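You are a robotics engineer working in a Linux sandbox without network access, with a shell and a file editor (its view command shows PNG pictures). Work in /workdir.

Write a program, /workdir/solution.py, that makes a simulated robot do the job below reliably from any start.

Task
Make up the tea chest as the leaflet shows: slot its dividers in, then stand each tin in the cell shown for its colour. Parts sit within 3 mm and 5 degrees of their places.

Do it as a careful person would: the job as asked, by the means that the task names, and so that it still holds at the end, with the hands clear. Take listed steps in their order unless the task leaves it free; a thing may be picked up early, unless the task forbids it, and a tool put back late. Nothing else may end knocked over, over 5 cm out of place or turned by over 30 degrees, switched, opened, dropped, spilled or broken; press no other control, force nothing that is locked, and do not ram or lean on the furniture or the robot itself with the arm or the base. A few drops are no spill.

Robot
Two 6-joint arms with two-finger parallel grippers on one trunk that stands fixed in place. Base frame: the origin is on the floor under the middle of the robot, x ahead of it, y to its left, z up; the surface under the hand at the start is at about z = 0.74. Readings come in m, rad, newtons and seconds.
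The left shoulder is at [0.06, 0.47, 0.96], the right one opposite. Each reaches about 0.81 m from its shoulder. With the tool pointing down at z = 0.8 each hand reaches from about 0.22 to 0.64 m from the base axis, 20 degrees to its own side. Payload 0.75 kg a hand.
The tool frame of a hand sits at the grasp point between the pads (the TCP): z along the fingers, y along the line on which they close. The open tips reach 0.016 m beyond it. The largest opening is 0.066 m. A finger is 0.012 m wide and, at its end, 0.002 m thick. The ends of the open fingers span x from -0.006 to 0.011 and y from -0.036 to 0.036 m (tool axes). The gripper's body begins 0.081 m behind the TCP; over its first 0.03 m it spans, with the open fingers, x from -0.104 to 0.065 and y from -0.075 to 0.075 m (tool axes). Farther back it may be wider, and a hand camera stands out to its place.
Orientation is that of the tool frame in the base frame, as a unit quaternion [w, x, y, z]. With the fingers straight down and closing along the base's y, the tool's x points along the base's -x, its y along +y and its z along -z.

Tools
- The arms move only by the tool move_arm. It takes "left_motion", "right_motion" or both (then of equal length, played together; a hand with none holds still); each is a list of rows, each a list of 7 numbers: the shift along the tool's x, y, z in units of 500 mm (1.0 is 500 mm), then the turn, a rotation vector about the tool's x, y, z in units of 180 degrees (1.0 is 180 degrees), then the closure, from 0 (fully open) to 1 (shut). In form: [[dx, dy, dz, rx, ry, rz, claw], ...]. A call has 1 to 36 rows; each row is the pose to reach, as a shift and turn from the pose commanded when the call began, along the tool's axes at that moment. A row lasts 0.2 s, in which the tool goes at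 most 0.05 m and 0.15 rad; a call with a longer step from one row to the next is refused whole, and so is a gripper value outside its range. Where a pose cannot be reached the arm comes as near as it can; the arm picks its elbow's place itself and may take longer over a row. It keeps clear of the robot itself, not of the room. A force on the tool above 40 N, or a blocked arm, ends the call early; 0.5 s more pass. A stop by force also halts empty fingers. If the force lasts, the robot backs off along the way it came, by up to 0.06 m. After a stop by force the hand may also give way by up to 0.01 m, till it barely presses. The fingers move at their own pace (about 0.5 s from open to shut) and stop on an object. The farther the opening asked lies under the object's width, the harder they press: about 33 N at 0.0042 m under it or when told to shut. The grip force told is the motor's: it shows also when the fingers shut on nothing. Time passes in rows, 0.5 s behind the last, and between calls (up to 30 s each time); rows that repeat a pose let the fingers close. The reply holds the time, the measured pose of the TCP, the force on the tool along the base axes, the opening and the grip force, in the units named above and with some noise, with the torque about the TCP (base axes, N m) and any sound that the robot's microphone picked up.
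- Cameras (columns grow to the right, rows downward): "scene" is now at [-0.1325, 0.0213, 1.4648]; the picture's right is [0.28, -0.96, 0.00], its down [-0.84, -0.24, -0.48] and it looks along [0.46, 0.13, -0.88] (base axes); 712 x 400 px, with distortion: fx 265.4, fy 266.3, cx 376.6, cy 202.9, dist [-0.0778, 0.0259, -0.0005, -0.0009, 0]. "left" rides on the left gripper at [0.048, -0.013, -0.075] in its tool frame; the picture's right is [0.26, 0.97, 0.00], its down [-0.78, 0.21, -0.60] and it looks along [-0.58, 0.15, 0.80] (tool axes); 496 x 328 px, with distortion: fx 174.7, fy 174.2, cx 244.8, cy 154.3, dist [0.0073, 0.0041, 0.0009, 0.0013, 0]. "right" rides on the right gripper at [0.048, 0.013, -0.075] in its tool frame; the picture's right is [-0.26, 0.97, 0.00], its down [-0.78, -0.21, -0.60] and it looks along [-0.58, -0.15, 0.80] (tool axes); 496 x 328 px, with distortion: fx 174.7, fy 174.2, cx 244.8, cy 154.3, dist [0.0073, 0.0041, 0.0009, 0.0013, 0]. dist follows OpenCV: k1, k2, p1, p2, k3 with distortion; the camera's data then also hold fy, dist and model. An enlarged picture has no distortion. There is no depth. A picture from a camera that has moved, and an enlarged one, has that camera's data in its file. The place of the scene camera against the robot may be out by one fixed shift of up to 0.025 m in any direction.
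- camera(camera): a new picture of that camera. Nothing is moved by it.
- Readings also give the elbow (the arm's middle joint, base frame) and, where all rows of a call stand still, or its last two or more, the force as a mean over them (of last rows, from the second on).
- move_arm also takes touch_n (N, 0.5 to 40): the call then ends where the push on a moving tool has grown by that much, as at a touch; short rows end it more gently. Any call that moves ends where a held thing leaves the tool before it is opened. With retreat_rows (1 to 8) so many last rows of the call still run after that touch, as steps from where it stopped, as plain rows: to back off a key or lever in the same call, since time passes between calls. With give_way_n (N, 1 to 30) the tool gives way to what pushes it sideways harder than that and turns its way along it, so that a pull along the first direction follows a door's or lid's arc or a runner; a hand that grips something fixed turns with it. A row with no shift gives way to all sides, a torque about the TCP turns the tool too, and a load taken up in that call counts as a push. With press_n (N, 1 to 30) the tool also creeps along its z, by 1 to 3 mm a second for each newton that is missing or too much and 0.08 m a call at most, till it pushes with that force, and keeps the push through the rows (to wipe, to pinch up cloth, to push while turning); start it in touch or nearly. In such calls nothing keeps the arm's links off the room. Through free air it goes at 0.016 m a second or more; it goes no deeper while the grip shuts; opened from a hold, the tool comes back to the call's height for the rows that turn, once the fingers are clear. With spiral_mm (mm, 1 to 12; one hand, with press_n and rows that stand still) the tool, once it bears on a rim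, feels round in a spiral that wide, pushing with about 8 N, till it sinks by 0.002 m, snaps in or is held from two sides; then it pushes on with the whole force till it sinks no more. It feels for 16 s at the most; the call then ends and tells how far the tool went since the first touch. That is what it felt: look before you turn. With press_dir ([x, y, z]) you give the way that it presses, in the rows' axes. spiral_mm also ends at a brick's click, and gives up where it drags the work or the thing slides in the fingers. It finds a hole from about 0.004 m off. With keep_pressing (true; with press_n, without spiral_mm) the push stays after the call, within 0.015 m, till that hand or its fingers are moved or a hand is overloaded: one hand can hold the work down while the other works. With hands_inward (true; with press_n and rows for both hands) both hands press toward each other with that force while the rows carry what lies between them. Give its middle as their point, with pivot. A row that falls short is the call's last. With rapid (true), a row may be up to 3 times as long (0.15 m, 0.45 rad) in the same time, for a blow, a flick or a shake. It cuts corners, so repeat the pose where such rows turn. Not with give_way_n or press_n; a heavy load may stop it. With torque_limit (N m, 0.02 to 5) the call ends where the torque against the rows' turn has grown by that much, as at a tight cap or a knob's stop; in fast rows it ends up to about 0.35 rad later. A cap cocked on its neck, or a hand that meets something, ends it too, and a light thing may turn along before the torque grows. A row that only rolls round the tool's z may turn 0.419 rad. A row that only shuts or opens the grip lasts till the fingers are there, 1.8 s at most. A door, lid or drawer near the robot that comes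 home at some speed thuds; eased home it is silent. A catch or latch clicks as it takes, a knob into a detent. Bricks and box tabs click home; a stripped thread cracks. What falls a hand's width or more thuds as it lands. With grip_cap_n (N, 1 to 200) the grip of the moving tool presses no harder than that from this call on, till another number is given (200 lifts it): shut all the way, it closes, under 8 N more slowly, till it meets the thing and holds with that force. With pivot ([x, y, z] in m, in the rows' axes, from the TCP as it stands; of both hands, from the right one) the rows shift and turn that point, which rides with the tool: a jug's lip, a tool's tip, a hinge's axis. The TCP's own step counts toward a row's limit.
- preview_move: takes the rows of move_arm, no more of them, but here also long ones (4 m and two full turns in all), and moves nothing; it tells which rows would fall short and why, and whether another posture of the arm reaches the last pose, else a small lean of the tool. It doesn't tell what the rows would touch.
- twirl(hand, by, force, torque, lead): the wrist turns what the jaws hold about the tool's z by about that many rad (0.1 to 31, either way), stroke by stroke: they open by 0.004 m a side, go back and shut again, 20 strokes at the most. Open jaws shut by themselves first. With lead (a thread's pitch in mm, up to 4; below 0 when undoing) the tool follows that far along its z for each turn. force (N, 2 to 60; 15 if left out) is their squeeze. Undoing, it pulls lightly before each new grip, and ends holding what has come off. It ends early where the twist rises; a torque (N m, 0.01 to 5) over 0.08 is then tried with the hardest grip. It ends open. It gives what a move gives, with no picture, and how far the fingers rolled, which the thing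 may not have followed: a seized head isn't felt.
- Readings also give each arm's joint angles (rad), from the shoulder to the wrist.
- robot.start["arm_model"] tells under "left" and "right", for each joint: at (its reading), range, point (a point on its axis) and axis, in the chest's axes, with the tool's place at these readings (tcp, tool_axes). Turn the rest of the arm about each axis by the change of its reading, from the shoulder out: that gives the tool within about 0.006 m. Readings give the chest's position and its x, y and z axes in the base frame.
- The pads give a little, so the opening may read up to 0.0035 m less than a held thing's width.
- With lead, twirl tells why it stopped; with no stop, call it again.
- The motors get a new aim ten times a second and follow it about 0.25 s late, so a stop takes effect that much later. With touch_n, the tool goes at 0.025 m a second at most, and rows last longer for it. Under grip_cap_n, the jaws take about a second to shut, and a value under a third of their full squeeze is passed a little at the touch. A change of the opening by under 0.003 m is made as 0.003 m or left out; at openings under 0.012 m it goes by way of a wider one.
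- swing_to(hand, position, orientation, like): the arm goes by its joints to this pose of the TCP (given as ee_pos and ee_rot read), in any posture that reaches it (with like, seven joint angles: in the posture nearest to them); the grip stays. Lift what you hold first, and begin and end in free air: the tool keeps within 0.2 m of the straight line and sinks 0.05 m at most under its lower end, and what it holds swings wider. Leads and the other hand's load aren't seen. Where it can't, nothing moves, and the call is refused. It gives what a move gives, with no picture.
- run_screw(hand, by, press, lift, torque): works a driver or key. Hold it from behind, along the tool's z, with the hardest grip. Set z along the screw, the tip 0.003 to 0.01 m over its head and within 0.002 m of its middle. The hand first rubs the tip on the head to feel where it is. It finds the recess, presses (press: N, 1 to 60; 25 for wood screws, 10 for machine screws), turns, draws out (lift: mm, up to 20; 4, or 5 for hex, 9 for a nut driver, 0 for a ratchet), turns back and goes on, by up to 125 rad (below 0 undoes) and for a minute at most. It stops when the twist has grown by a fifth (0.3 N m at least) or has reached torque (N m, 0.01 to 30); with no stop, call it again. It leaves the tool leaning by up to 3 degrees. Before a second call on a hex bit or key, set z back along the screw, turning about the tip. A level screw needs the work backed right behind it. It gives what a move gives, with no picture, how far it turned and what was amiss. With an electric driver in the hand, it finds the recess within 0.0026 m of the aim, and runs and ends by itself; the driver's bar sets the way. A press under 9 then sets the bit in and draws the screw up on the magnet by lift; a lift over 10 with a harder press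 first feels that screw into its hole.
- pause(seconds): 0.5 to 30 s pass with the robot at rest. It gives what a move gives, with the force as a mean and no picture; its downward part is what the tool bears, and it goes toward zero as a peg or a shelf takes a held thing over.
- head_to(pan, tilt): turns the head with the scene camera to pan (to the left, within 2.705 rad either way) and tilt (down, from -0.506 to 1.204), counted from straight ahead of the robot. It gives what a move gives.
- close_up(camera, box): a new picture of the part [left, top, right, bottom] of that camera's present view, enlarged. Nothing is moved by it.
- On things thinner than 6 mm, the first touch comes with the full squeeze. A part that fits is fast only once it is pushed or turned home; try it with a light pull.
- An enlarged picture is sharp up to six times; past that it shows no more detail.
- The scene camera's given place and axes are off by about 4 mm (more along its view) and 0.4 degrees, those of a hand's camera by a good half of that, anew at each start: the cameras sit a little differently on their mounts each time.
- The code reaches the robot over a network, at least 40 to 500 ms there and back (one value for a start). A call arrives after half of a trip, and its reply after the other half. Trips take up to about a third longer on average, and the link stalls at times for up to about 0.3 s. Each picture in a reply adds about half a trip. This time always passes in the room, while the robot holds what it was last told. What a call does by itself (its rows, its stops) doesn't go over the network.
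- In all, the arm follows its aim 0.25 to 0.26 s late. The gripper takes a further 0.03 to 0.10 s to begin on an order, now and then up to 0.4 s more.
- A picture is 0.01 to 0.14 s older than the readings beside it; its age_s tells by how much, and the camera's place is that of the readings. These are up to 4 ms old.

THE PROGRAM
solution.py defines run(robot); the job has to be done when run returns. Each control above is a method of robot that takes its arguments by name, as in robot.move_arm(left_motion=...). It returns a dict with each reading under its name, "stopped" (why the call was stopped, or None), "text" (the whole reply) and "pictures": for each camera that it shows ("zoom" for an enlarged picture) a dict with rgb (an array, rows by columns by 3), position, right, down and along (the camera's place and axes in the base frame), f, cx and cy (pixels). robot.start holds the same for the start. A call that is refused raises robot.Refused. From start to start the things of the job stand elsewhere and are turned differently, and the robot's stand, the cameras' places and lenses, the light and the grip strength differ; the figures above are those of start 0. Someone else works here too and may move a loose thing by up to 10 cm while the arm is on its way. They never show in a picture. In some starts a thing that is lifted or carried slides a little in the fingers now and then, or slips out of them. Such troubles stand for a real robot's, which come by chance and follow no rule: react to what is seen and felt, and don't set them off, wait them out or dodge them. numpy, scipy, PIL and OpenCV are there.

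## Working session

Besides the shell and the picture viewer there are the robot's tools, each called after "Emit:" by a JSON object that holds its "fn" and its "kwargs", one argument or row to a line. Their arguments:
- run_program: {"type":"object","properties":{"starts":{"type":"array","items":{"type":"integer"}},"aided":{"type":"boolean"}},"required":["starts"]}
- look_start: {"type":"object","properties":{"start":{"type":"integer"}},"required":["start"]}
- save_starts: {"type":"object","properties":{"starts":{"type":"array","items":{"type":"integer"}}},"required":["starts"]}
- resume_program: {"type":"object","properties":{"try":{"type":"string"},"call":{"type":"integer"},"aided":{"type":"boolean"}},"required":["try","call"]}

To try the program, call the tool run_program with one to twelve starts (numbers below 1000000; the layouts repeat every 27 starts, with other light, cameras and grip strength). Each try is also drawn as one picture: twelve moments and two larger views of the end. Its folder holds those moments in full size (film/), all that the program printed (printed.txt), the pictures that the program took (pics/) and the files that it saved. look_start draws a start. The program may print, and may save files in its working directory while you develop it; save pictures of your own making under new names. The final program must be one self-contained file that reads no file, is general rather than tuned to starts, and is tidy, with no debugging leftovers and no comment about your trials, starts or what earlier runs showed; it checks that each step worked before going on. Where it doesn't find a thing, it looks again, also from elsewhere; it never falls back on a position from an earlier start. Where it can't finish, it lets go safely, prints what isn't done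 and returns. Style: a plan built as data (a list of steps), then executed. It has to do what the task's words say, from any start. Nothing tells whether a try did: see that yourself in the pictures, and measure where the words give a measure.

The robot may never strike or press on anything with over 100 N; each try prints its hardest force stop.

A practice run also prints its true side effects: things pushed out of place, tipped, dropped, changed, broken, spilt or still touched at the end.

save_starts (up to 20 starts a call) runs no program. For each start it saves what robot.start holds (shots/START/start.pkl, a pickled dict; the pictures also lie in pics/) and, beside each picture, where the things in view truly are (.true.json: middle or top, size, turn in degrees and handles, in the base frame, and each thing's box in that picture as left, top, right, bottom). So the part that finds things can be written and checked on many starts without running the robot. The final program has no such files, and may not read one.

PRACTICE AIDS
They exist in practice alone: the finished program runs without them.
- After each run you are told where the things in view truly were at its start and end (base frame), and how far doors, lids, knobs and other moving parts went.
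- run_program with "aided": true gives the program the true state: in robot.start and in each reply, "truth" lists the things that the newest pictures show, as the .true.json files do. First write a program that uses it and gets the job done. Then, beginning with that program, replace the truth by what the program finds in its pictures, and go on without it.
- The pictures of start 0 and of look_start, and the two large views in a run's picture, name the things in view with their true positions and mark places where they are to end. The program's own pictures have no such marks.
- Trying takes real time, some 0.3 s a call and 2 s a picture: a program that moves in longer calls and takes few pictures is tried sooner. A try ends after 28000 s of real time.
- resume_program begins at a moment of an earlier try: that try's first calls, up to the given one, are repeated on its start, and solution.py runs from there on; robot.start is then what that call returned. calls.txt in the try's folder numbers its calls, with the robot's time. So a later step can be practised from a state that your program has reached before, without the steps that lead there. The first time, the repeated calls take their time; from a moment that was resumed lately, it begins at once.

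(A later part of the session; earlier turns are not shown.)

```bash
cd /workdir && cat src/a_head.py src/b_shapes.py src/c_vision.py
```

```text
"""Make up the tea chest: slot the dividers in, then stand each tin in its cell."""
from collections import namedtuple
from contextlib import suppress
from functools import cached_property
from itertools import product

import cv2
import numpy as np
from numpy.lib.stride_tricks import sliding_window_view
from scipy.ndimage import gaussian_filter, gaussian_filter1d
from scipy.optimize import least_squares, linear_sum_assignment
from scipy.spatial import cKDTree
from scipy.spatial.transform import Rotation

MM = 0.001
DEG = np.pi / 180
X, Y, Z = np.eye(3)

# The parts. A part's origin is the middle of its underside; the chest's label faces its -y.
TABLE = 0.74
CHEST_L, CHEST_W, RIM, FLOOR = 0.224, 0.118, 0.0467, 0.0067
WALL, GROOVE_DEPTH, GROOVE_W, PITCH = 0.008, 0.003, 0.0048, 0.053
LONG_L, SHORT_L, BOARD_T, BOARD_H = 0.213, 0.107, 0.004, 0.040
STAND_SLOTS, STAND_FLOOR, STAND_H = (0.054, 0.018, -0.018, -0.054), 0.006, 0.018
TIN_R, LID_RING = 0.0226, 0.01925
TIN_SEAM, TIN_BAND, TIN_BRIM, TIN_H = 0.0013, 0.054, 0.0652, 0.066

# Colours of top faces, as they look beside a table top of neutral grey.
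GREY, BAMBOO, WALNUT, SLATE = (1.0, 1.0, 1.0), (1.15, 0.93, 0.64), (0.62, 0.45, 0.34), (0.49, 0.49, 0.53)
GOLD, SILVER, LIGHT_INK, DARK_INK = (1.2, 0.95, 0.5), (1.1, 1.1, 1.15), (1.5, 1.5, 1.5), (0.4, 0.35, 0.3)
TIN_COLOURS = {
    "black": (0.38, 0.38, 0.38), "blue": (0.50, 0.65, 1.04), "cream": (1.38, 1.31, 1.18),
    "green": (0.56, 0.88, 0.64), "orange": (1.44, 0.84, 0.53), "purple": (0.85, 0.62, 1.05),
    "red": (1.10, 0.54, 0.51), "yellow": (1.35, 1.10, 0.33),
}

# The hand, in its tool frame. Sections through a finger: z, least and most x, least and most y beyond the pad.
WIDEST = 0.066
PAD = np.array([3.5, 0, 12]) * MM
FINGER = np.array([
    (16, -1.3, 8.4, 0.1, 2.2), (-20, -13.9, 15.8, 3.5, 17.2), (-36, -23, 21, 3, 23), (-43, -28, 27, 3, 24),
    (-49, -30, 29, 3, 24), (-55, -27, 27, 3, 24), (-59, -22, 22, 3, 24), (-72, -22, 22, 3, 24),
]) * MM
HAND_BOXES = np.array([
    (-32, 32, -75, 75, -105, -72), (33, 66, -28, 28, -90, -60),
    (-104, -20, -25, 25, -135, -81), (-35, 35, -35, 35, -230, -105),
]) * MM


class Trouble(Exception):
    """A step did not come off as planned."""


# ---------------------------------------------------------------- geometry

def turn(vector):
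    return cv2.Rodrigues(np.array(vector, float))[0]


def turn_vector(matrix):
    return Rotation.from_matrix(matrix).as_rotvec()


def unit(v):
    return v / (np.linalg.norm(v, axis=-1, keepdims=True) + 1e-12)


def wrap(angle, period=2 * np.pi):
    return (angle + period / 2) % period - period / 2


class Pose:
    """A rigid transform; a @ b composes two, a(points) maps points."""

    def __init__(self, p=(0, 0, 0), R=None):
        self.p = np.array(p, float)
        self.R = np.eye(3) if R is None else np.array(R, float)

    def __matmul__(self, other):
        return Pose(self(other.p), self.R @ other.R)

    def __call__(self, points):
        return np.asarray(points, float) @ self.R.T + self.p

    def inv(self):
        return Pose(-self.p @ self.R, self.R.T)

    def shifted(self, by):
        return Pose(self.p + by, self.R)

    def turned(self, vector, about=None):
        about = self.p if about is None else about
        R = turn(vector)
        return Pose(about + R @ (self.p - about), R @ self.R)

    def towards(self, other, share):
        step = turn_vector(other.R @ self.R.T)
        return Pose(self.p + share * (other.p - self.p), turn(share * step) @ self.R)

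    def gap(self, other):
        """Distance and angle to another pose."""
        return np.linalg.norm(other.p - self.p), np.linalg.norm(turn_vector(other.R @ self.R.T))

    @property
    def yaw(self):
        return np.arctan2(self.R[1, 0], self.R[0, 0])

    @property
    def tilt(self):
        return np.arccos(np.clip(self.R[2, 2], -1, 1))


def on_table(x, y, yaw=0.0, height=0.0):
    return Pose((x, y, TABLE + height), turn(Z * yaw))


def hand_axes(heading, lean=0.0):
    """Fingers down, camera looking along heading, tips leaning that way by lean."""
    return turn(Z * heading) @ turn(-Y * lean) @ np.diag([-1.0, 1.0, -1.0])


# ---------------------------------------------------------------- shapes

# Points a millimetre apart on a shape's edges and printed lines. Ink is a line's colour (zero for an edge);
# bulge tells how far a curved surface may stand out before its outline.
Outline = namedtuple("Outline", "points directions serial ink bulge")


def ring(radius, height, count=8):
    angle = np.arange(count) * 2 * np.pi / count
    return np.c_[radius * np.cos(angle), radius * np.sin(angle), np.full(count, height)]


def pointings(step, lowest, highest):
    """Turns that take x to directions spread evenly between two elevations."""
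    return [turn(Z * heading) @ turn(-Y * rise) for rise in np.arange(lowest, highest + 1e-6, step)
            for heading in np.linspace(0, 2 * np.pi, int(2 * np.pi * np.cos(rise) / step) + 1, endpoint=False)]


def beyond(excess):
    """The distance from a solid, below zero inside it, from how far a point is beyond each of its bounds."""
    return np.linalg.norm(np.maximum(excess, 0), axis=-1) + np.minimum(excess.max(-1), 0)


class Blocks:
    """A thing made of boxes, each given as (x0, x1, y0, y1, z0, z1, colour); shade names the colour it passes for."""

    def __init__(self, boxes, shade=None):
        self.shade = shade
        self.spans = np.sort(np.array([b[:6] for b in boxes]).reshape(-1, 3, 2), axis=2)
        self.lo, self.hi = self.spans[..., 0], self.spans[..., 1]
        self.colours = np.array([b[6] for b in boxes])
        self.centre = (self.lo.min(0) + self.hi.max(0)) / 2
        self.radius = np.linalg.norm(self.hi.max(0) - self.centre)
        self.hull = np.array(list(product(*zip(self.lo.min(0), self.hi.max(0)))))

    @cached_property
    def samples(self):
        found = {}
        for span in self.spans:
            for axis in range(3):
                u, v = (axis + 1) % 3, (axis + 2) % 3
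                for k in range(int(np.ceil(span[axis, 0] / MM - 0.4)), int(span[axis, 1] / MM + 1000.4) - 1000):
                    for a in span[u]:
                        for b in span[v]:
                            point = np.zeros(3)
                            point[[axis, u, v]] = (k + 0.5) * MM, a, b
                            found[tuple(np.round(point, 5))] = (*point, axis, k)
        rows = np.array(list(found.values()))
        return Outline(rows[:, :3], np.eye(3)[rows[:, 3].astype(int)], rows[:, 4].astype(int),
                       np.zeros((len(rows), 3)), np.zeros(len(rows)))

    def edges(self, eye):
        return self.samples

    def hit(self, eye, rays):
        """Range, face number and colour of what each ray meets."""
        inverse = 1 / np.where(np.abs(rays) < 1e-9, 1e-9, rays)[:, None]
        a, b = (self.lo - eye) * inverse, (self.hi - eye) * inverse
        near = np.minimum(a, b)
        entry = near.max(2)
        entry = np.where((entry < np.maximum(a, b).min(2)) & (entry > 0), entry, np.inf)
        box, row = entry.argmin(1), np.arange(len(rays))
        axis = near[row, box].argmax(1)
        plane = np.where(rays[row, axis] > 0, self.lo[box, axis], self.hi[box, axis])
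        face = np.round(plane * 1e4).astype(int) * 3 + axis
        return entry[row, box], face, self.colours[box] * np.where(axis == 2, 1.0, 0.65)[:, None]

    def distance(self, points):
        return beyond(np.maximum(self.lo - points[:, None], points[:, None] - self.hi)).min(1)


def between(ends, gaps, width):
    """The stretches that are left of -ends..ends once gaps of that width are cut out."""
    marks = [-ends] + [g + s * width / 2 for g in sorted(gaps) for s in (-1, 1)] + [ends]
    return list(zip(marks[::2], marks[1::2]))


class Divider(Blocks):
    """A notched board. Its skin is points with their normals; its attitudes are the ways that it may come to lie."""

    def __init__(self, length, notches, notched_half, whole_half):
        self.length, self.notches, t = length, notches, BOARD_T / 2
        boxes = [(-length / 2, length / 2, -t, t, *whole_half, WALNUT)]
        boxes += [(x0, x1, -t, t, *notched_half, WALNUT) for x0, x1 in between(length / 2, notches, GROOVE_W)]
        super().__init__(boxes, "walnut")
        self.skin = np.array([[(x * length, side * t, z * BOARD_H), side * Y]
                              for x in np.linspace(-0.45, 0.45, 12) for z in (0.15, 0.5, 0.85) for side in (-1, 1)])
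        self.attitudes = [R @ turn(X * roll) for R in pointings(0.014 / length, 0, np.arcsin(0.1 / length))
                          for roll in np.arange(8) * np.pi / 8]


class Tin:
    """A cylinder with a bare base, a ring printed on its lid and a gold band round it."""

    centre = Z * TIN_H / 2
    radius = np.hypot(TIN_R, TIN_H / 2)
    hull = np.vstack([ring(TIN_R, 0, 24), ring(TIN_R, TIN_H, 24)])
    skin = np.array([[out * TIN_R + Z * z, out] for out in ring(1, 0, 12) for z in np.linspace(0.007, 0.06, 5)]
                    + [[point, Z] for point in ring(0.015, TIN_H, 10)])
    attitudes = [R @ turn(Y * np.pi / 2) for R in pointings(10 * DEG, -np.pi / 2, np.pi / 2)]

    def __init__(self, shade):
        self.shade, self.colour = shade, np.array(TIN_COLOURS[shade])
        self.ink = DARK_INK if self.colour[1] > 1 else LIGHT_INK

    def edges(self, eye):
        circle, plain = ring(1, 0, 144), (0, 0, 0)
        facing = circle @ eye - TIN_R
        curves = [(circle[facing < 0] if eye[2] > TIN_H else circle, TIN_R, TIN_BRIM, plain),
                  (circle, TIN_R, TIN_SEAM, plain), (circle, LID_RING, TIN_H, self.ink),
                  (circle[facing > 0.4 * facing.max()], TIN_R, TIN_BAND, GOLD)]
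        rows = [np.c_[arc * radius + Z * height, np.cross(Z, arc), np.tile([*ink, 0.002], (len(arc), 1))]
                for arc, radius, height, ink in curves]
        spread = np.arccos(min(1.0, TIN_R / (np.hypot(eye[0], eye[1]) + 1e-9)))
        for side in np.arctan2(eye[1], eye[0]) + np.array([-spread, spread]):
            rows.append([(TIN_R * np.cos(side), TIN_R * np.sin(side), k * MM, *Z, *plain, 0.012) for k in range(3, 64)])
        rows = np.vstack(rows)
        return Outline(rows[:, :3], rows[:, 3:6], np.arange(len(rows)), rows[:, 6:9], rows[:, 9])

    def hit(self, eye, rays):
        a = (rays[:, :2] ** 2).sum(1) + 1e-12
        b = rays[:, :2] @ eye[:2]
        root = b * b - a * (eye[:2] @ eye[:2] - TIN_R ** 2)
        half = np.sqrt(np.maximum(root, 0))
        caps = (np.array([TIN_SEAM, TIN_BRIM]) - eye[2]) / np.where(np.abs(rays[:, 2:]) < 1e-9, 1e-9, rays[:, 2:])
        side, cap = (-b - half) / a, caps.min(1)
        entry = np.maximum(side, cap)
        met = (root > 0) & (entry > 0) & (entry < np.minimum((half - b) / a, caps.max(1)))
        end = (cap > side).astype(int)
        colours = np.array([0.75 * self.colour, self.colour if eye[2] > TIN_SEAM else SILVER])
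        return np.where(met, entry, np.inf), end, colours[end]

    def distance(self, points):
        return beyond(np.c_[np.hypot(points[:, 0], points[:, 1]) - TIN_R, np.abs(points[:, 2] - TIN_H / 2) - TIN_H / 2])


def chest_shape():
    a, b = CHEST_L / 2, CHEST_W / 2
    shell = WALL - GROOVE_DEPTH
    boxes = [(-a, a, -b, b, 0, FLOOR, np.multiply(BAMBOO, 0.88))]
    for s in (-1, 1):
        boxes.append((-a, a, s * b, s * (b - shell), FLOOR, RIM, BAMBOO))
        boxes.append((s * a, s * (a - shell), -b, b, FLOOR, RIM, BAMBOO))
        for x0, x1 in between(a - WALL, (-PITCH, 0, PITCH), GROOVE_W):
            boxes.append((x0, x1, s * (b - shell), s * (b - WALL), FLOOR, RIM, BAMBOO))
        for y0, y1 in between(b - shell, (0,), GROOVE_W):
            boxes.append((s * (a - shell), s * (a - WALL), y0, y1, FLOOR, RIM, BAMBOO))
    return Blocks(boxes)


def stand_shape():
    boxes = [(-0.045, 0.045, -0.07, 0.07, 0, STAND_FLOOR, SLATE)]
    boxes += [(-0.045, 0.045, y0, y1, STAND_FLOOR, STAND_H, SLATE)
              for y0, y1 in between(0.07, STAND_SLOTS, 0.005)]
    return Blocks(boxes, "black")


LOWER, UPPER = (0, BOARD_H / 2), (BOARD_H / 2, BOARD_H)
CHEST, STAND = chest_shape(), stand_shape()
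LONG = Divider(LONG_L, (-PITCH, 0, PITCH), UPPER, LOWER)
SHORT = Divider(SHORT_L, (0,), LOWER, UPPER)
TINS = {name: Tin(name) for name in TIN_COLOURS}

Body = namedtuple("Body", "shape pose")


def moved(bodies, move):
    return [Body(shape, move @ pose) for shape, pose in bodies]


# The cells as the leaflet's view from above lists them, and the dividers in their stand.
CELLS = [np.array([x, y, 0]) * PITCH for y in (0.5, -0.5) for x in (-1.5, -0.5, 0.5, 1.5)]
RACKED = [Body(shape, Pose((0, y, STAND_FLOOR))) for shape, y in zip((LONG, SHORT, SHORT, SHORT), STAND_SLOTS)]

# The robot's own base plate, and the leaflet's sheet with the foot behind it.
PLATE = Body(Blocks([(-0.1, 0.182, -0.65, 0.65, 0.80, 0.836, SLATE)], "black"), Pose())
SHEET = Pose(R=turn(X * 60 * DEG))
LEAFLET = Blocks([(-0.212, 0.212, 0.57 * z - 0.003, 0.19, z, z + 0.03, GREY) for z in np.arange(9) * 0.03])


def finger_sections(opening, side):
    return np.array([[(x, side * (opening / 2 + y), z) for x in (x0, x1) for y in (y0, y1)]
                     for z, x0, x1, y0, y1 in FINGER])


def box_points(box, spacing):
    """A lattice of points on a box's surface."""
    lines = [np.linspace(a, b, int((b - a) / spacing) + 2) for a, b in np.reshape(box, (3, 2))]
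    points = np.stack(np.meshgrid(*lines), -1).reshape(-1, 3)
    return points[((points == box[::2]) | (points == box[1::2])).any(1)]


HAND_POINTS = np.vstack([box_points(box, 0.022) for box in HAND_BOXES])
CUBE = np.array(list(product((-1, 1), repeat=3)))


def finger_rings(opening, side, count):
    corners = finger_sections(opening, side)
    return np.vstack([np.linspace(corners[0], corners[1], count), corners[2:]])


def hand_points(opening):
    rings = np.vstack([finger_rings(opening, side, 10) for side in (-1, 1)])
    return np.vstack([HAND_POINTS, *rings, *(rings + rings[:, [2, 3, 0, 1]]) / 2])


def hand_shape(opening):
    boxes = list(HAND_BOXES)
    for side in (-1, 1):
        rings = finger_rings(opening, side, 6)
        boxes += [np.c_[both.min(0), both.max(0)].ravel() for both in np.hstack([rings[:-1], rings[1:]])]
    return Blocks([(*box, TIN_COLOURS["black"]) for box in boxes], "black")


def clearance(points, bodies, enough=0.02):
    """How far the points keep from the table and the bodies, up to what is enough."""
    least = min(enough, points[:, 2].min() - TABLE)
    for shape, pose in bodies:
        near = points[np.linalg.norm(points - pose(shape.centre), axis=1) < shape.radius + enough]
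        if len(near):
            least = min(least, shape.distance(pose.inv()(near)).min())
    return least


FACES = 100000


def cast(eye, rays, bodies):
    """What each ray meets first among the bodies and the table: range, face number, colour."""
    reach = np.where(rays[:, 2] < -1e-3, (TABLE - 0.02 - eye[2]) / np.minimum(rays[:, 2], -1e-3), 9.0)
    face, colour = np.zeros(len(rays), int), np.tile(GREY, (len(rays), 1))
    for number, (shape, pose) in enumerate(bodies, 1):
        offset = pose(shape.centre) - eye
        near = np.flatnonzero(offset @ offset - (rays @ offset) ** 2 < shape.radius ** 2)
        if len(near):
            t, f, c = shape.hit(pose.inv()(eye), rays[near] @ pose.R)
            first = t < reach[near]
            index = near[first]
            reach[index], face[index], colour[index] = t[first], f[first] + number * FACES, c[first]
    return reach, face, colour


# ---------------------------------------------------------------- pictures and model fitting

class View:
    """A picture with its camera; mend is a correction of the camera's given pose."""

    def __init__(self, picture, mend=Pose()):
        self.rgb = np.asarray(picture["rgb"])
        self.smooth = cv2.GaussianBlur(self.rgb.astype(np.float32), (0, 0), 0.8)
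        axes = np.c_[picture["right"], picture["down"], picture["along"]]
        self.pose = mend @ Pose(picture["position"], Rotation.from_matrix(axes).as_matrix())
        self.f = np.array([picture["f"], picture.get("fy", picture["f"])], float)
        self.c = np.array([picture["cx"], picture["cy"]], float)
        self.dist = np.array(picture.get("dist", np.zeros(5)), float)
        self.size = np.array(self.rgb.shape[1::-1])
        self.clear = np.ones(self.rgb.shape[:2], np.uint8)

    def project(self, points):
        local = self.pose.inv()(points)
        depth = np.maximum(local[..., 2], 0.004)
        x, y = local[..., 0] / depth, local[..., 1] / depth
        k1, k2, p1, p2, _ = self.dist
        r2 = np.minimum(x * x + y * y, 4.0)
        gain = 1 + k1 * r2 + k2 * r2 * r2
        bent = [x * gain + 2 * p1 * x * y + p2 * (r2 + 2 * x * x), y * gain + p1 * (r2 + 2 * y * y) + 2 * p2 * x * y]
        return np.stack(bent, -1) * self.f + self.c

    def rays(self, pixels):
        """The lines of sight through these pixels, leaving the lens's distortion aside."""
        return unit(np.dstack([(pixels - self.c) / self.f, np.ones(pixels.shape[:2])]) @ self.pose.R.T)

    def sample(self, pixels, image=None):
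        pixels = np.asarray(pixels, np.float32)
        flat = pixels.reshape(-1, 2)
        grid = np.resize(flat, (len(flat) // 4096 + 1, 4096, 2))
        values = cv2.remap(self.smooth if image is None else image, grid, None, cv2.INTER_LINEAR,
                           borderMode=cv2.BORDER_REPLICATE)
        return values.reshape(-1, *values.shape[2:])[:len(flat)].reshape(*pixels.shape[:-1], *values.shape[2:])

    def shows(self, pixels):
        inside = ((pixels > 2) & (pixels < self.size - 3)).all(-1)
        index = np.clip(np.round(pixels), 0, self.size - 1).astype(int)
        return inside & (self.clear[index[..., 1], index[..., 0]] > 0)

    def box(self, points):
        """The part of the picture to enlarge for these points."""
        pixels = self.project(points)
        half = self.size / 2 * np.clip((np.ptp(pixels, axis=0) / self.size).max(), 1 / 6, 1)
        middle = np.clip((pixels.min(0) + pixels.max(0)) / 2, half, self.size - half)
        return [int(edge) for edge in np.r_[middle - half, middle + half]]

    def blank(self, points, margin=0):
        """Leave the outline of these points out of the picture."""
        hull = cv2.convexHull(np.clip(self.project(points), -8000, 8000).astype(np.int32))
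        cv2.fillConvexPoly(self.clear, hull, 0)
        if margin:
            cv2.polylines(self.clear, [hull], True, 0, int(2 * margin))

    def blank_fingers(self, tool, opening, margin):
        for side in (-1, 1):
            sections = tool(finger_sections(opening, side))
            for a, b in zip(sections, sections[1:]):
                self.blank(np.vstack([a, b]), self.f[0] * margin)

    def blank_arm(self, arm):
        self.blank_fingers(arm.tool, arm.opening, 0.008)
        for part in HAND_BOXES:
            self.blank(arm.tool(box_points(part, 1)), self.f[0] * 0.008)
        joints = [arm.tool(arm.chain.wrist), arm.elbow, arm.chain.shoulder]
        for a, b in zip(joints, joints[1:]):
            self.blank(np.vstack([a + 0.035 * CUBE, b + 0.035 * CUBE]))


def slides(*moves):
    """Freedoms of a fit: each a likely shift, as rows of (shift, turn about the base's origin)."""
    return np.array([np.r_[move, 0, 0, 0] for move in moves])


def swivels(about, *turns):
    return np.array([np.r_[np.cross(about, vector), vector] for vector in turns])


def anywhere(about, shift, angle):
    return np.vstack([slides(*np.eye(3) * shift), swivels(about, *np.eye(3) * angle)])


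def along_table(about, shift, angle):
    return np.vstack([slides(X * shift, Y * shift), swivels(about, Z * angle)])


def apart(blocks):
    """For each block of freedoms, the rows of all blocks with only its own not zero."""
    return [np.vstack([other * (j == k) for j, other in enumerate(blocks)]) for k in range(len(blocks))]


def twisted(pose, twist):
    return pose.turned(twist[3:]).shifted(twist[:3] + np.cross(twist[3:], pose.p))


def visible_edges(view, movers, others, spacing):
    """Points of the movers' edges and lines that stand clear in the view, with the colour step expected at each."""
    eye, parts = view.pose.p, []
    for shape, pose in movers:
        outline = shape.edges(pose.inv()(eye))
        parts.append(outline._replace(points=pose(outline.points), directions=outline.directions @ pose.R.T))
    points, directions, serial, ink, bulge = (np.concatenate(column) for column in zip(*parts))
    pixels = view.project(points)
    tangent = view.project(points + MM * directions) - pixels
    stride = np.ceil(spacing / np.maximum(np.linalg.norm(tangent, axis=1), 0.2)).astype(int)
    keep = view.shows(pixels) & (serial % stride == 0) & ((points - eye) @ view.pose.R[:, 2] > 0.02)
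    points, directions, pixels, tangent, ink, bulge = (v[keep] for v in (points, directions, pixels, tangent, ink, bulge))
    printed = ink.any(1)
    if not len(points):
        return points, pixels, pixels, ink, printed
    rays, reach = unit(points - eye), np.linalg.norm(points - eye, axis=1)
    across = unit(np.cross(rays, directions))
    normal = unit(np.c_[-tangent[:, 1], tangent[:, 0]])
    gain = ((view.project(points + 0.1 * MM * across) - pixels) * normal).sum(1) / (0.1 * MM)
    probes = points + np.array([-2.6, -0.4, 0.4, 2.6])[:, None, None] * across / gain[:, None]
    depth, face, colour = (v.reshape(4, len(points), *v.shape[1:])
                           for v in cast(eye, unit(probes - eye).reshape(-1, 3), list(movers) + list(others)))
    keep = np.where(printed, face[1] == face[2], (face[1] != face[2]) & (face[0] == face[1]) & (face[2] == face[3]))
    keep &= np.abs(np.minimum(depth[1], depth[2]) - reach) < 1.5 * MM + 4 / np.abs(gain) + bulge
    expected = np.where(printed[:, None], ink, colour[2]) - colour[1]
    return points[keep], pixels[keep], normal[keep], expected[keep], printed[keep]


def edge_profiles(view, pixels, normal, expected, printed, steps):
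    """How much the picture looks like the expected edge or line at each step along the normals, from 0 to 1."""
    tangent = np.c_[normal[:, 1], -normal[:, 0]]
    line = pixels[:, None] + steps[:, None] * normal[:, None]
    colour = sum(view.sample(line + k * tangent[:, None]) for k in (-1.2, 0, 1.2)) / 3
    slope = np.gradient(colour, steps, axis=1)
    size = np.linalg.norm(slope, axis=2)
    trust = np.minimum(np.linalg.norm(expected, axis=1) * 1.5, 0.6)[:, None]
    signed = np.einsum("nsc,nc->ns", slope, unit(expected))
    tint = np.abs(slope @ unit(np.array([1.0, 0.0, -1.0])))
    raw = np.maximum(trust * signed + (1 - trust) * size, 0) + 0.5 * tint
    shown, apart = np.einsum("nsc,nc->ns", colour, unit(expected)), int(round(2 / (steps[1] - steps[0])))
    ridge = shown - np.maximum(np.roll(shown, apart, 1), np.roll(shown, -apart, 1))
    ridge[:, :apart] = ridge[:, -apart:] = 0
    raw = np.where(printed[:, None], 0.7 * np.maximum(ridge, 0), raw)
    peak = np.zeros_like(raw, bool)
    peak[:, 1:-1] = (raw[:, 1:-1] > raw[:, :-2]) & (raw[:, 1:-1] >= raw[:, 2:])
    before, after = np.roll(raw, 1, 1), np.roll(raw, -1, 1)
    place = steps + (steps[1] - steps[0]) * np.clip(
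        0.5 * (before - after) / np.minimum(before + after - 2 * raw, -1e-6), -0.5, 0.5)
    contrast = raw / (colour.mean(2) + 40)
    strength = contrast ** 2 / (contrast ** 2 + 0.055 ** 2)
    return np.where(peak & view.shows(line), strength, 0), place


class Fit(namedtuple("Fit", "move score count amounts spread")):
    """A fit's move, the share and number of edge points that show, and its freedoms' amounts and covariance."""

    def narrow(self, freedoms):
        """What doubt is left of these freedoms, which were the fit's first ones."""
        return np.linalg.cholesky(self.spread[:len(freedoms), :len(freedoms)]).T @ freedoms


def likeliest(fits):
    most = max(fit.count for fit in fits) + 1
    return np.argmax([fit.score * (fit.count / most) ** 0.5 - 0.002 * fit.amounts @ fit.amounts for fit in fits])


class Fitter:
    """Finds the rigid move, within given freedoms, that lays bodies' edges onto pictures.

    Sways, one set of rows for each view, tell what more each freedom seems to move the bodies in that view.
    """

    def __init__(self, views, movers, freedoms, others=(), riders=(), sways=None):
        self.movers, self.others, self.riders = movers, list(others), list(riders)
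        self.about = movers[0].pose.p
        self.freedoms = self.centred(freedoms)
        self.views = [(view, self.centred(freedoms + sway)) for view, sway in zip(views, sways or [0] * len(views))]

    def centred(self, freedoms):
        return np.c_[freedoms[:, :3] + np.cross(freedoms[:, 3:], self.about), freedoms[:, 3:]]

    def move(self, twist):
        R = turn(twist[3:])
        return Pose(self.about + twist[:3] - R @ self.about, R)

    def measure(self, amounts, steps, spacing, views):
        """Edge profiles round the moved bodies, and how the freedoms shift the edges along them."""
        parts = [(np.zeros((0, len(amounts))), np.zeros((0, len(steps))), np.zeros((0, len(steps))))]
        for view, freedoms in views:
            move = self.move(amounts @ freedoms)
            movers, riders = (moved(group, move) for group in (self.movers, self.riders))
            points, pixels, normal, *expected = visible_edges(view, movers, riders + self.others, spacing)
            if len(points):
                drift = freedoms[:, None, :3] + np.cross(freedoms[:, None, 3:], points - move(self.about))
                slope = ((view.project(points + 1e-3 * drift) - pixels) * normal).sum(2).T * 1e3
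                parts.append((slope, *edge_profiles(view, pixels, normal, *expected, steps)))
        return [np.vstack(column) for column in zip(*parts)]

    def search(self, seeds, keep):
        """The most promising rough alignments, from many random beginnings."""
        count = len(self.freedoms)
        start, steps = np.zeros(count), np.arange(-40.0, 41.0)
        slope, strength, _ = self.measure(start, steps, 5.0, self.views[:1])
        if len(slope) < 12:
            return [start]
        rows = np.arange(len(slope))
        amounts = np.random.default_rng(0).standard_normal((seeds, count))
        amounts[0] = 0
        products = (slope[:, :, None] * slope[:, None]).reshape(len(slope), -1)
        for blur in (4.0, 2.2, 1.2):
            mass = gaussian_filter1d(strength ** 2, blur, axis=1, mode="constant") * blur * 2.5
            pull = gaussian_filter1d(strength ** 2 * steps, blur, axis=1, mode="constant") * blur * 2.5 / (mass + 1e-9)
            for _ in range(6):
                index = np.clip(np.round(amounts @ slope.T + 40), 0, 80).astype(int)
                weight = mass[rows, index] / (mass[rows, index] + 0.3)
                normal = (weight @ products).reshape(seeds, count, count) + np.eye(count) * 4 * blur ** 2
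                amounts = np.linalg.solve(normal, ((weight * pull[rows, index]) @ slope)[..., None])[..., 0]
        shifts = amounts @ slope.T
        score = np.minimum(mass, 1)[rows, np.clip(np.round(shifts + 40), 0, 80).astype(int)].mean(1)
        chosen = []
        for k in np.argsort(0.002 * (amounts ** 2).sum(1) - score):
            if all(np.sqrt(((shifts[k] - shifts[j]) ** 2).mean()) > 1.5 for j in chosen):
                chosen.append(k)
            if len(chosen) == keep:
                break
        return amounts[chosen]

    def refine(self, amounts, widths, views):
        count, steps = len(amounts), np.arange(-9.0, 9.1, 0.5)
        for stage in widths:
            slope, strength, place = self.measure(amounts, steps, 3.0, views)
            if len(slope) < 8:
                return Fit(self.move(amounts @ self.freedoms), 0.0, len(slope), amounts, np.eye(count))
            rows, change = np.arange(len(slope)), np.zeros(count)
            for width in stage:
                for _ in range(3):
                    miss = place - (slope @ change)[:, None]
                    liking = strength / (1 + (miss / width) ** 2) ** 2
                    best = liking.argmax(1)
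                    weight = liking[rows, best] * strength[rows, best]
                    normal = slope.T @ (slope * weight[:, None]) + np.eye(count)
                    change = np.linalg.solve(normal, slope.T @ (weight * place[rows, best]) - amounts)
            amounts = amounts + change
        score = (strength * np.exp(-0.5 * (miss / 0.9) ** 2)).max(1).mean()
        return Fit(self.move(amounts @ self.freedoms), score, len(slope), amounts, np.linalg.inv(normal))

    def run(self, seeds=150, keep=3):
        """Search in the first view, then refine in all of them."""
        starts = self.search(seeds, keep) if seeds else [np.zeros(len(self.freedoms))]
        tries = [self.refine(start, [(3, 2), (1.5, 1.2)], self.views[:1]) for start in starts]
        return self.refine(tries[likeliest(tries)].amounts, [(3, 2), (1.5, 1.0)], self.views)
```

```bash
cd /workdir && cat src/d_arm.py src/e_survey.py
```

```text
# ---------------------------------------------------------------- arms

class Chain:
    """The six joints of one arm."""

    def __init__(self, model, trunk):
        self.real = real = [i for i, axis in enumerate(model["axis"]) if np.linalg.norm(axis) > 0.5]
        self.home, self.limits = np.array(model["at"])[real], np.array(model["range"])[real]
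        self.points = trunk(np.array(model["point"])[real])
        self.axes = unit(np.array(model["axis"])[real]) @ trunk.R.T
        self.tool = trunk @ Pose(model["tcp"], Rotation.from_matrix(np.transpose(model["tool_axes"])).as_matrix())
        self.shoulder = self.points[1]
        self.wrist = self.tool.inv()(self.points[4])

    def forward(self, q):
        """The tool's pose and its Jacobian."""
        R, t = np.eye(3), np.zeros(3)
        points, axes = np.empty((6, 3)), np.empty((6, 3))
        for i in range(6):
            points[i], axes[i] = R @ self.points[i] + t, R @ self.axes[i]
            step = turn(axes[i] * (q[i] - self.home[i]))
            R, t = step @ R, step @ (t - points[i]) + points[i]
        tool = Pose(t, R) @ self.tool
        return tool, np.vstack([np.cross(axes, tool.p - points).T, axes.T])

    def inverse(self, goal, near=None):
        """Joint angles for a pose, found from those given or from the start's posture."""
        q = self.guess(goal) if near is None else np.array(near, float)
        for _ in range(25):
            tool, jacobian = self.forward(q)
            miss = np.r_[goal.p - tool.p, turn_vector(goal.R @ tool.R.T)]
            if np.abs(miss).max() < 2e-6:
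                break
            step = np.linalg.solve(jacobian.T @ jacobian + 1e-7 * np.eye(6), jacobian.T @ miss)
            q += step * min(1.0, 0.4 / np.abs(step).max())
        if near is None:
            q[5] = wrap(q[5])
        return q

    def guess(self, goal):
        q = self.home.copy()
        here, there = self.points[4] - self.shoulder, goal(self.wrist) - self.shoulder
        q[0] += wrap(np.arctan2(there[1], there[0]) - np.arctan2(here[1], here[0])) * self.axes[0, 2]
        rest = self.forward(q)[0].R.T @ goal.R
        q[5] += np.arctan2(rest[1, 0] - rest[0, 1], rest[0, 0] + rest[1, 1]) * (self.axes[5] @ self.tool.R[:, 2])
        return q

    def stretch(self, goal):
        return np.linalg.norm(goal(self.wrist) - self.shoulder)


def finger_outline(opening):
    """Points on the fingertips' outline as their own camera sees it, and points just inside them."""
    edge, inner = [], []
    for side in (-1, 1):
        tip, root = finger_sections(opening, side)[:2]
        for a, b, count in ((tip[3], root[3], 14), (tip[0], root[0], 14), (tip[0], tip[2], 3)):
            points = np.linspace(a, b, count + 2)[1:-1]
            edge.append(np.stack([points, points + MM * unit(b - a)], 1))
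            inner += [(tip.mean(0) + root.mean(0)) / 2] * count
    return np.vstack(edge), np.array(inner)


MOUNTS = {"left": Pose((0.0477, -0.0127, -0.0747), turn((-0.54377, -0.41822, 1.26341))),
          "right": Pose((0.0477, 0.0127, -0.0747), turn((-0.44843, -0.58231, 1.75917)))}
EASY_REACH, FULL_REACH = 0.592, 0.602

# How far a joint's command has to lead it, in rad: a fixed part, and a part per metre of the tool's lever on it.
SAG = np.array([[0, 3, -5, 0, 0, 0], [0, 45, 17, 40, 35, 0]]) * 0.001
FRICTION = np.array([[5, 2.5, 6, 3, 2, 5.5], [0, 22, 10, 0, 0, 0]]) * 0.001


def reach_cost(stretch):
    return (np.maximum(stretch - 0.5, 0) / 0.06) ** 2 + (np.maximum(stretch - 0.56, 0) / 0.018) ** 2


class Arm:
    """One arm with its hand and camera. Poses are true ones: the readings' errors are taken out."""

    def __init__(self, robot, side):
        self.robot, self.side = robot, side
        trunk = Pose(robot.start["chest position"], np.transpose(robot.start["chest axes"]))
        self.chain = Chain(robot.start["arm_model"][side], trunk)
        self.rest = Pose(self.chain.shoulder + [0.19, np.copysign(0.08, self.chain.shoulder[1]), 0.12], hand_axes(0))
        self.mount, self.offsets = MOUNTS[side], np.zeros(6)
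        self.aim, self.adrift, self.resting = self.chain.home, True, False
        self.sag, self.friction = SAG[0], FRICTION[0]
        self.claw, self.bias, self.last_view = 0.0, None, None
        self.held, self.hold, self.width, self.source = None, None, None, None
        self.read(robot.start)

    @property
    def tool(self):
        return self.chain.forward(self.q + self.offsets)[0]

    @property
    def hand(self):
        return Body(hand_shape(self.opening), self.tool)

    def read(self, reply):
        quaternion = np.roll(reply[self.side + "_ee_rot"], -1)
        pose = Pose(reply[self.side + "_ee_pos"], Rotation.from_quat(quaternion).as_matrix())
        self.joints = np.array(reply[self.side + "_joint angles"])
        self.q = self.chain.inverse(pose, self.joints[self.chain.real])
        self.opening, self.elbow = reply[self.side + "_opening"], np.array(reply[self.side + "_elbow"])

    def look(self, points=None):
        """A picture from the hand's camera; with points, an enlarged one of them."""
        if points is None:
            view = self.last_view = View(self.robot.camera(camera=self.side)["pictures"][self.side])
        else:
            box = self.last_view.box((self.last_view.pose @ (self.tool @ self.mount).inv())(points))
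            view = View(self.robot.close_up(camera=self.side, box=box)["pictures"]["zoom"])
        self.q = self.chain.inverse(view.pose @ MOUNTS[self.side].inv(), self.q)
        view.pose = self.tool @ self.mount
        view.blank_fingers(self.tool, self.opening, 0.012)
        return view

    def facing(self, point, heading, slant, distance):
        """The pose in which the camera has a point in clear view, slant counted from straight down."""
        R = hand_axes(heading, slant - 17 * DEG)
        return Pose(point - distance * hand_axes(heading, slant)[:, 2] - R @ self.mount.p, R)

    def find_mount(self, view):
        """Works out where the camera sits from the outline of its own fingers."""
        edge, inner = (self.tool(points) for points in finger_outline(self.opening))
        pixels = view.project(edge)
        normal = unit(pixels[:, 1] - pixels[:, 0])[:, ::-1] * [-1, 1]
        normal *= np.sign(((pixels[:, 0] - view.project(inner)) * normal).sum(1))[:, None]
        grey, best = view.smooth.mean(2), np.zeros(3)
        lattice = np.stack(np.meshgrid(*[np.arange(-10, 11)] * 3), -1).reshape(-1, 3) * [1, 1, 2] @ view.pose.R.T
        for step, probe, full in ((0.7 * MM, 1.5, 40), (0.12 * MM, 0.8, 120)):
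            shifts = best + lattice * step
            pixels = view.project(edge[:, 0] - shifts[:, None])
            rise = view.sample(pixels + probe * normal, grey) - view.sample(pixels - probe * normal, grey)
            best = shifts[np.tanh(rise / full).mean(1).argmax()]
        self.mount = self.mount.shifted(best @ self.tool.R)
        view.pose = self.tool @ self.mount

    def strain(self, goal, margin=1.0):
        """How awkward a pose is for the arm; infinite where it is not in reach with that share of a margin."""
        stretch = self.chain.stretch(goal)
        if not 0.2 < stretch < EASY_REACH + 0.008 * (1 - margin):
            return np.inf
        q = self.chain.inverse(goal)
        spare = np.minimum(q - self.chain.limits[:, 0], self.chain.limits[:, 1] - q)
        if (spare < margin * np.array([0.1, 0.04, 0.1, 0.3, 0.1, 0.3])).any() or q[4] < 0.1 + 0.14 * margin:
            return np.inf
        return reach_cost(stretch) + 0.12 * q[5] ** 2 + 0.5 * q[3] ** 2 + 20 * max(0.5 - q[4], 0) ** 2

    def send(self, aims):
        """Commands the joints through these angles, in as few calls as the rows allow."""
        while aims:
            back, rows = self.chain.forward(self.aim)[0].inv(), []
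            for aim in aims[:36]:
                step = back @ self.chain.forward(aim)[0]
                if rows and np.linalg.norm(turn_vector(step.R)) > 2.6:
                    break
                rows.append([*(step.p / 0.5), *(turn_vector(step.R) / np.pi), self.claw])
            reply = self.robot.move_arm(**{self.side + "_motion": np.array(rows).tolist()})
            self.aim, aims, self.resting = aims[len(rows) - 1], aims[len(rows):], False
            self.read(reply)
            if reply["stopped"] or np.abs(self.aim - self.q).max() > 0.15:
                self.aim, self.adrift = self.q, True
                raise Trouble(f"the {self.side} arm was stopped: {reply['stopped']}")

    def play(self, path, free=True):
        """Takes the joints along a path, each commanded ahead by what its friction holds it back."""
        at, mark, lead, aims = self.q, self.q, self.aim - self.q, []
        way = np.zeros(6)
        for q in path:
            moving = np.abs(q - mark) > 0.0012
            way, mark = np.where(moving, np.sign(q - mark), way), np.where(moving, q, mark)
            lever = self.chain.forward(q)[1][2]
            edge = self.sag + SAG[1] * lever + way * np.maximum(self.friction + FRICTION[1] * np.abs(lever), 0)
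            wanted = np.where(moving & (np.abs(lead - edge) > 0.004), edge, lead)
            if np.abs(wanted - lead).max() > 0.008 and np.abs(q - at).max() < 0.04:
                aims.append(at + wanted)
            at, lead = q, wanted
            aims.append(at + lead)
        self.send(aims)
        if free and not self.adrift:
            surprise = np.abs(way) * np.clip(self.aim - self.q - edge, -0.008, 0.008)
            self.sag, self.friction = self.sag + 0.15 * surprise, self.friction + 0.08 * way * surprise

    def follow(self, *goals, pace=0.012, free=True):
        """Moves the tool in straight lines through the goals."""
        here, q, path = self.tool, self.q + self.offsets, []
        for goal in goals:
            if self.chain.stretch(goal) > FULL_REACH:
                raise Trouble(f"the {self.side} arm is too short for the move")
            far, angle = here.gap(goal)
            count = int(max(far / pace, angle / min(4 * pace, 0.1))) + 1
            for k in range(1, count + 1):
                q = self.chain.inverse(here.towards(goal, k / count), q)
                path.append(q - self.offsets)
            here = goal
        self.play(path, free)

    def within_reach(self, pose):
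        """The pose, drawn in toward the shoulder where the arm's length ends."""
        out = pose(self.chain.wrist) - self.chain.shoulder
        return pose.shifted(-unit(out * [1, 1, 0]) * 1.2 * max(np.linalg.norm(out) - FULL_REACH + 0.002, 0))

    def rise(self, by, pace=0.012, free=True):
        self.follow(self.within_reach(self.tool.shifted(Z * by)), pace=pace, free=free)

    def back_off(self, by):
        self.follow(self.within_reach(self.tool @ Pose(-Z * by)), pace=0.006, free=False)

    def route(self, goal):
        """Poses along the straight line to a goal, the hand turning the way that the wrist can."""
        start, first, last = self.tool, self.q + self.offsets, self.chain.inverse(goal)
        count = int(max(start.gap(goal)[0] / 0.035, np.abs(last - first)[[0, 3, 4, 5]].sum() / 0.11)) + 1
        way = [Pose(start.p + share * (goal.p - start.p), self.chain.forward(first + share * (last - first))[0].R)
               for share in np.arange(1, count) / count]
        return [self.within_reach(pose) for pose in way] + [goal]

    def travel(self, goal):
        self.follow(*self.route(goal), pace=0.04)

    def grip(self, opening):
        self.claw = 1 - opening / WIDEST
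        self.send([self.aim] * 2)

    def check_grip(self):
        """Trouble, and an empty hand, unless the fingers stand as far apart as the held part is thick."""
        if self.held and not max(self.width - 0.005, 0.0015) < self.opening < self.width + 0.0015:
            name, self.held = self.held, None
            raise Trouble(f"the {name} is not in the fingers")

    def park(self):
        """Takes the arm out of the way, keeping what it holds level and low."""
        if self.resting:
            return
        goal = self.rest
        if self.held:
            out = self.tool(self.chain.wrist) - self.chain.shoulder
            goal = self.tool.turned(Z * -np.arctan2(out[1], out[0]), self.chain.shoulder)
            goal = goal.shifted(X * (0.3 - np.linalg.norm(out[:2])))
        self.travel(goal)
        if self.adrift:
            self.pin(goal)
        self.resting = not self.held

    def pin(self, pose):
        """A swing by the joints to a pose close by, after which it is known again what is commanded."""
        quaternion = np.roll(Rotation.from_matrix(pose.R).as_quat(), 1)
        self.read(self.robot.swing_to(hand=self.side, position=pose.p.tolist(), orientation=quaternion.tolist(),
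                                      like=self.joints.tolist()))
        self.aim, self.adrift = self.chain.inverse(pose, self.q), False
# ---------------------------------------------------------------- finding things by their colours

GRID_STEP = 0.003
GRID = np.stack(np.meshgrid(np.arange(0.09, 0.90, GRID_STEP), np.arange(-0.63, 0.66, GRID_STEP), [TABLE],
                            indexing="ij"), -1)[:, :, 0]
PALETTE = {"grey": GREY, "bamboo": BAMBOO, "walnut": WALNUT, "slate": SLATE, **TIN_COLOURS}
PANEL_MIDDLE, PANEL_SCALE = np.array([0.1353, 0.063, 0]), 0.55

Found = namedtuple("Found", "score pose")


def tone(colour):
    """Redness and blueness against green, and brightness, as logarithms."""
    level = np.log(colour)
    return np.stack([level[..., 0] - level[..., 1], level[..., 2] - level[..., 1], level[..., 1]], -1)


def unlikeness(tones, colour):
    """How far the tones are from a colour in light or shade, in squared likely deviations."""
    wanted = tone(np.array(colour))
    strength, hue = np.linalg.norm(wanted[:2]), np.arctan2(wanted[1], wanted[0])
    off = tones[..., :2] - wanted[:2]
    along = off @ [np.cos(hue), np.sin(hue)] / (0.022 + 0.27 * strength)
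    across = off @ [-np.sin(hue), np.cos(hue)] / (0.022 + 0.09 * strength)
    shade = 0.08 if colour == GREY else 0.25
    return along ** 2 + across ** 2 + ((tones[..., 2] - wanted[2] + shade) / (0.15 + shade)) ** 2


def frame(half_x, half_y, height):
    """Points round a rectangle."""
    return np.array([(x * half_x, y * half_y, height) for x in np.linspace(-1, 1, 7) for y in np.linspace(-1, 1, 4)
                     if abs(x) == 1 or abs(y) == 1])


class Survey:
    """Looks for things on the table in one picture."""

    def __init__(self, view):
        self.view = view
        table = view.project(GRID[60:190:4, 40:390:4].reshape(-1, 3))
        seen = view.shows(table)
        white = np.median(view.sample(table[seen]) if seen.any() else view.smooth.reshape(-1, 3), axis=0)
        self.tones = tone((view.smooth + 4) / (white + 4))
        odds = {name: np.exp(-0.5 * unlikeness(self.tones, colour)) for name, colour in PALETTE.items()}
        total = sum(odds.values()) + 0.002
        self.shares = {name: odd / total for name, odd in odds.items()}
        self.shares["black"] = self.shares["black"] + 0.5 * self.shares["slate"]
        self.shares["ink"] = 1 - self.shares["grey"]
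        self.pixels = {}

    def share(self, name, points):
        """How much of these points shows that colour."""
        return self.view.sample(self.view.project(points), self.shares[name].astype(np.float32)).mean()

    def scan(self, name, inside, outside, yaws=(0.0,), allowed=True):
        """The place where that colour shows at the inside points and not at the outside ones."""
        image = (self.shares[name] * self.view.clear).astype(np.float32)
        points = np.vstack([inside, outside])
        weights = np.r_[np.full(len(inside), 1 / len(inside)), np.full(len(outside), -1 / len(outside))]
        heights = np.round(points[:, 2] / 0.002).astype(int)
        layers = {}
        for height in set(heights):
            if height not in self.pixels:
                self.pixels[height] = self.view.project(GRID + Z * height * 0.002).astype(np.float32)
            layers[height] = np.pad(cv2.remap(image, self.pixels[height], None, cv2.INTER_LINEAR), 100)
        best = Found(-1.0, None)
        for yaw in yaws:
            total = np.zeros(GRID.shape[:2], np.float32)
            steps = np.round(points @ turn(Z * yaw).T / GRID_STEP).astype(int) + 100
            for (i, j, _), height, weight in zip(steps, heights, weights):
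                total += np.float32(weight) * layers[height][i:i + len(total), j:j + total.shape[1]]
            total = cv2.GaussianBlur(total, (0, 0), 0.8) * allowed
            index = np.unravel_index(total.argmax(), total.shape)
            if total[index] > best.score:
                best = Found(total[index], Pose(GRID[index], turn(Z * yaw)))
        return best

    def chest(self):
        a, b = CHEST_L / 2, CHEST_W / 2
        inside = np.vstack([frame(a - 0.005, b - 0.005, height) for height in (RIM, 0.004)])
        outside = np.vstack([frame(a + 0.007, b + 0.007, height) for height in (RIM, 0)])
        return self.scan("bamboo", inside, outside, np.arange(0, 180, 3) * DEG)

    def stand(self, dividers, yaws, allowed):
        inside, outside = [], []
        for shape, pose in dividers:
            half = shape.length / 2
            inside.append(pose([(x * (half - 0.005), 0, z) for x in np.linspace(-1, 1, 6) for z in (0.022, 0.034)]))
            outside.append(pose([(x * (half + 0.009), 0, z) for x in (-1, 1) for z in (0.022, 0.034)]))
            outside.append(pose([(x * half, 0, BOARD_H + 0.006) for x in (-0.8, 0, 0.8)]))
        if not inside:
            return self.scan("slate", frame(0.037, 0.062, STAND_H), frame(0.058, 0.083, STAND_H / 2), yaws, allowed)
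        return self.scan("walnut", np.vstack(inside), np.vstack(outside), yaws, allowed)

    def tin(self, colour, allowed):
        inside = np.vstack([ring(0.017, TIN_H), ring(0.013, 0.044, 4), ring(0.013, 0.022, 4), ring(0.013, 0.004, 4)])
        return self.scan(colour, inside, ring(0.033, TIN_H, 12), allowed=allowed)

    @cached_property
    def edges(self):
        """For each of eight directions, how clearly an edge across it shows at or beside each pixel."""
        down, right = np.gradient(self.view.smooth, axis=(0, 1))
        slopes = np.array([np.linalg.norm(np.cos(angle) * right + np.sin(angle) * down, axis=2)
                           for angle in np.arange(8) * np.pi / 8])
        contrast = np.maximum(slopes - np.roll(slopes, 4, 0), 0) / (self.view.smooth.mean(2) + 40)
        return gaussian_filter(contrast ** 2 / (contrast ** 2 + 0.04 ** 2), (0, 1.2, 1.2)) * self.view.clear

    def leaflet(self):
        a, b = PANEL_SCALE * CHEST_L / 2, PANEL_SCALE * CHEST_W / 2
        figures = [(x + dx, y - dx / 3, 0) for x, y in ((-0.136, 0.192), (-0.136, 0.075), (0, 0.066))
                   for dx in (-0.033, 0, 0.033)]
        paper = [(x, y, 0) for x in (-0.206, -0.071) for y in (0.075, 0.11, 0.16, 0.22)]
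        inside = np.vstack([PANEL_MIDDLE + frame(a - 0.004, b - 0.004, 0), figures])
        outside = np.vstack([PANEL_MIDDLE + frame(a + 0.006, b + 0.006, 0), paper])
        return self.scan("ink", SHEET(inside), SHEET(outside), np.arange(-140, -39, 2.5) * DEG)

    def layout(self, leaflet):
        """The colour that the leaflet's view from above shows in each cell, and how well they all match."""
        discs = [leaflet(SHEET(PANEL_MIDDLE + PANEL_SCALE * cell + ring(0.005, 0))) for cell in CELLS]
        tones = np.median(self.view.sample(self.view.project(discs), self.tones.astype(np.float32)), axis=1)
        inks = np.array([tone(np.array(colour)) for colour in TIN_COLOURS.values()]) - [0, 0, 0.35]
        misses = np.linalg.norm((tones[:, None] - inks) * [1, 0.6, 0.4], axis=2)
        cells, chosen = linear_sum_assignment(misses)
        return [list(TIN_COLOURS)[k] for k in chosen], misses[cells, chosen].max()


class Tracker:
    """Looks for one part in one picture, by its outline and its colour."""

    MARGIN = 200

    def __init__(self, survey, shape, known=()):
        """The colour counts only where no known body that passes for it is seen."""
        self.view, self.shape = survey.view, shape
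        pixels = np.stack(np.meshgrid(*[np.arange(1, size, 3) for size in self.view.size]), -1)
        face = cast(self.view.pose.p, self.view.rays(pixels).reshape(-1, 3), known)[1].reshape(pixels.shape[:2])
        telling = np.array([1] + [body.shape is not LEAFLET and body.shape.shade != shape.shade for body in known])
        telling = cv2.resize(telling[face // FACES].astype(np.float32), tuple(self.view.size))
        self.colour = cv2.blur(survey.shares[shape.shade].astype(np.float32), (3, 3)) * telling * self.view.clear
        self.layers = np.pad(np.array([*survey.edges, self.colour], np.float32), [(0, 0)] + [(self.MARGIN,) * 2] * 2)

    def patches(self):
        """Points over the table where the biggest patches of the part's colour are."""
        view, eye = self.view, self.view.pose.p
        rays = view.rays(np.stack(np.meshgrid(*[np.arange(size) for size in view.size]), -1))
        points = eye + rays * ((TABLE + 0.04 - eye[2]) / np.minimum(rays[..., 2:], -0.1))
        colour = self.colour * (points[..., 0] > 0.1) * (points[..., 0] < 0.8) * (np.abs(points[..., 1]) < 0.7)
        mass = cv2.GaussianBlur(colour, (0, 0), 0.008 * view.f[0] / (eye[2] - TABLE))
        for _ in range(3):
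            index = np.unravel_index(mass.argmax(), mass.shape)
            if mass[index] < 0.2:
                return
            point = points[index]
            for _ in range(4):
                near = np.linalg.norm(points - point, axis=2) < self.shape.radius + 0.01
                point = np.average(points[near], axis=0, weights=colour[near] ** 2 + 1e-6)
            mass[near] = mass[index] = colour[near] = 0
            yield point

    def sweep(self, pose, reach):
        """How well the picture shows the part within reach of a pose, and the pose shifted across the view to there."""
        view, eye, centre = self.view, self.view.pose.p, pose(self.shape.centre)
        scale = view.f[0] / max(view.pose.inv()(centre)[2], 0.05)
        corners = cv2.convexHull(view.project(pose(self.shape.hull)).astype(np.float32))[:, 0]
        sides = np.roll(corners, -1, 0) - corners
        run = np.r_[0, np.cumsum(np.linalg.norm(sides, axis=1))]
        side, share = np.divmod(np.interp(np.arange(48) / 48 * run[-1], run, np.arange(len(run))), 1)
        side = side.astype(int)
        rim, out = corners[side] + share[:, None] * sides[side], unit(sides[side][:, ::-1] * [1, -1])
        area = np.maximum(self.shape.skin[:, 1] @ pose.R.T @ unit(eye - centre), 0)
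        probes = np.vstack([rim, rim + out * (1.5 + 0.003 * scale), view.project(pose(self.shape.skin[area > 0, 0]))])
        layer = np.r_[np.round(np.arctan2(out[:, 1], out[:, 0]) * 8 / np.pi) % 8, np.full(len(probes) - 48, 8)].astype(int)
        weights = np.r_[np.full(48, 1 / 48), np.full(48, -0.6 / 48), 0.6 * area[area > 0] / (area.sum() + 0.1)]
        half, stride = int(min(reach * scale, self.MARGIN / 2)) + 1, int(scale * 0.001) + 1
        windows = sliding_window_view(self.layers, (2 * half + 1,) * 2, axis=(1, 2))[..., ::stride, ::stride]
        column, row = np.clip(np.round(probes) + self.MARGIN - half, 0, np.array(windows.shape[2:0:-1]) - 1).astype(int).T
        total = np.tensordot(weights.astype(np.float32), windows[layer, row, column], 1)
        down, right = np.array(np.unravel_index(total.argmax(), total.shape)) * stride - half
        return Found(total.max(), pose.shifted(view.pose.R @ [right, down, 0] / scale))

    def lowered(self, pose, height):
        """The pose slid along the line of sight till the part's lowest point is that high over the table."""
        ray = pose(self.shape.centre) - self.view.pose.p
        return pose.shifted(ray / ray[2] * (TABLE + height - pose(self.shape.hull)[:, 2].min()))


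def distinct(shape, finds, count):
    """The best few of the finds whose poses differ."""
    chosen = []
    for _, pose in sorted(finds, key=lambda find: -find.score):
        hull = cKDTree(pose(shape.hull))
        if all(hull.query(other(shape.hull))[0].max() > 0.009 for other in chosen):
            chosen.append(pose)
        if len(chosen) == count:
            break
    return chosen


def likely_poses(trackers, point):
    """Poses of a part near a point: its attitude is searched for in the first picture, its height in the others."""
    first, shape = trackers[0], trackers[0].shape
    finds = [first.sweep(Pose(point - R @ shape.centre, R), 0.04) for R in shape.attitudes]
    poses = [first.lowered(pose, height) for pose in distinct(shape, finds, 16) for height in np.arange(20) * 0.004]
    return distinct(shape, [Found(sum(tracker.sweep(pose, 0.002).score for tracker in trackers), pose) for pose in poses], 5)
```

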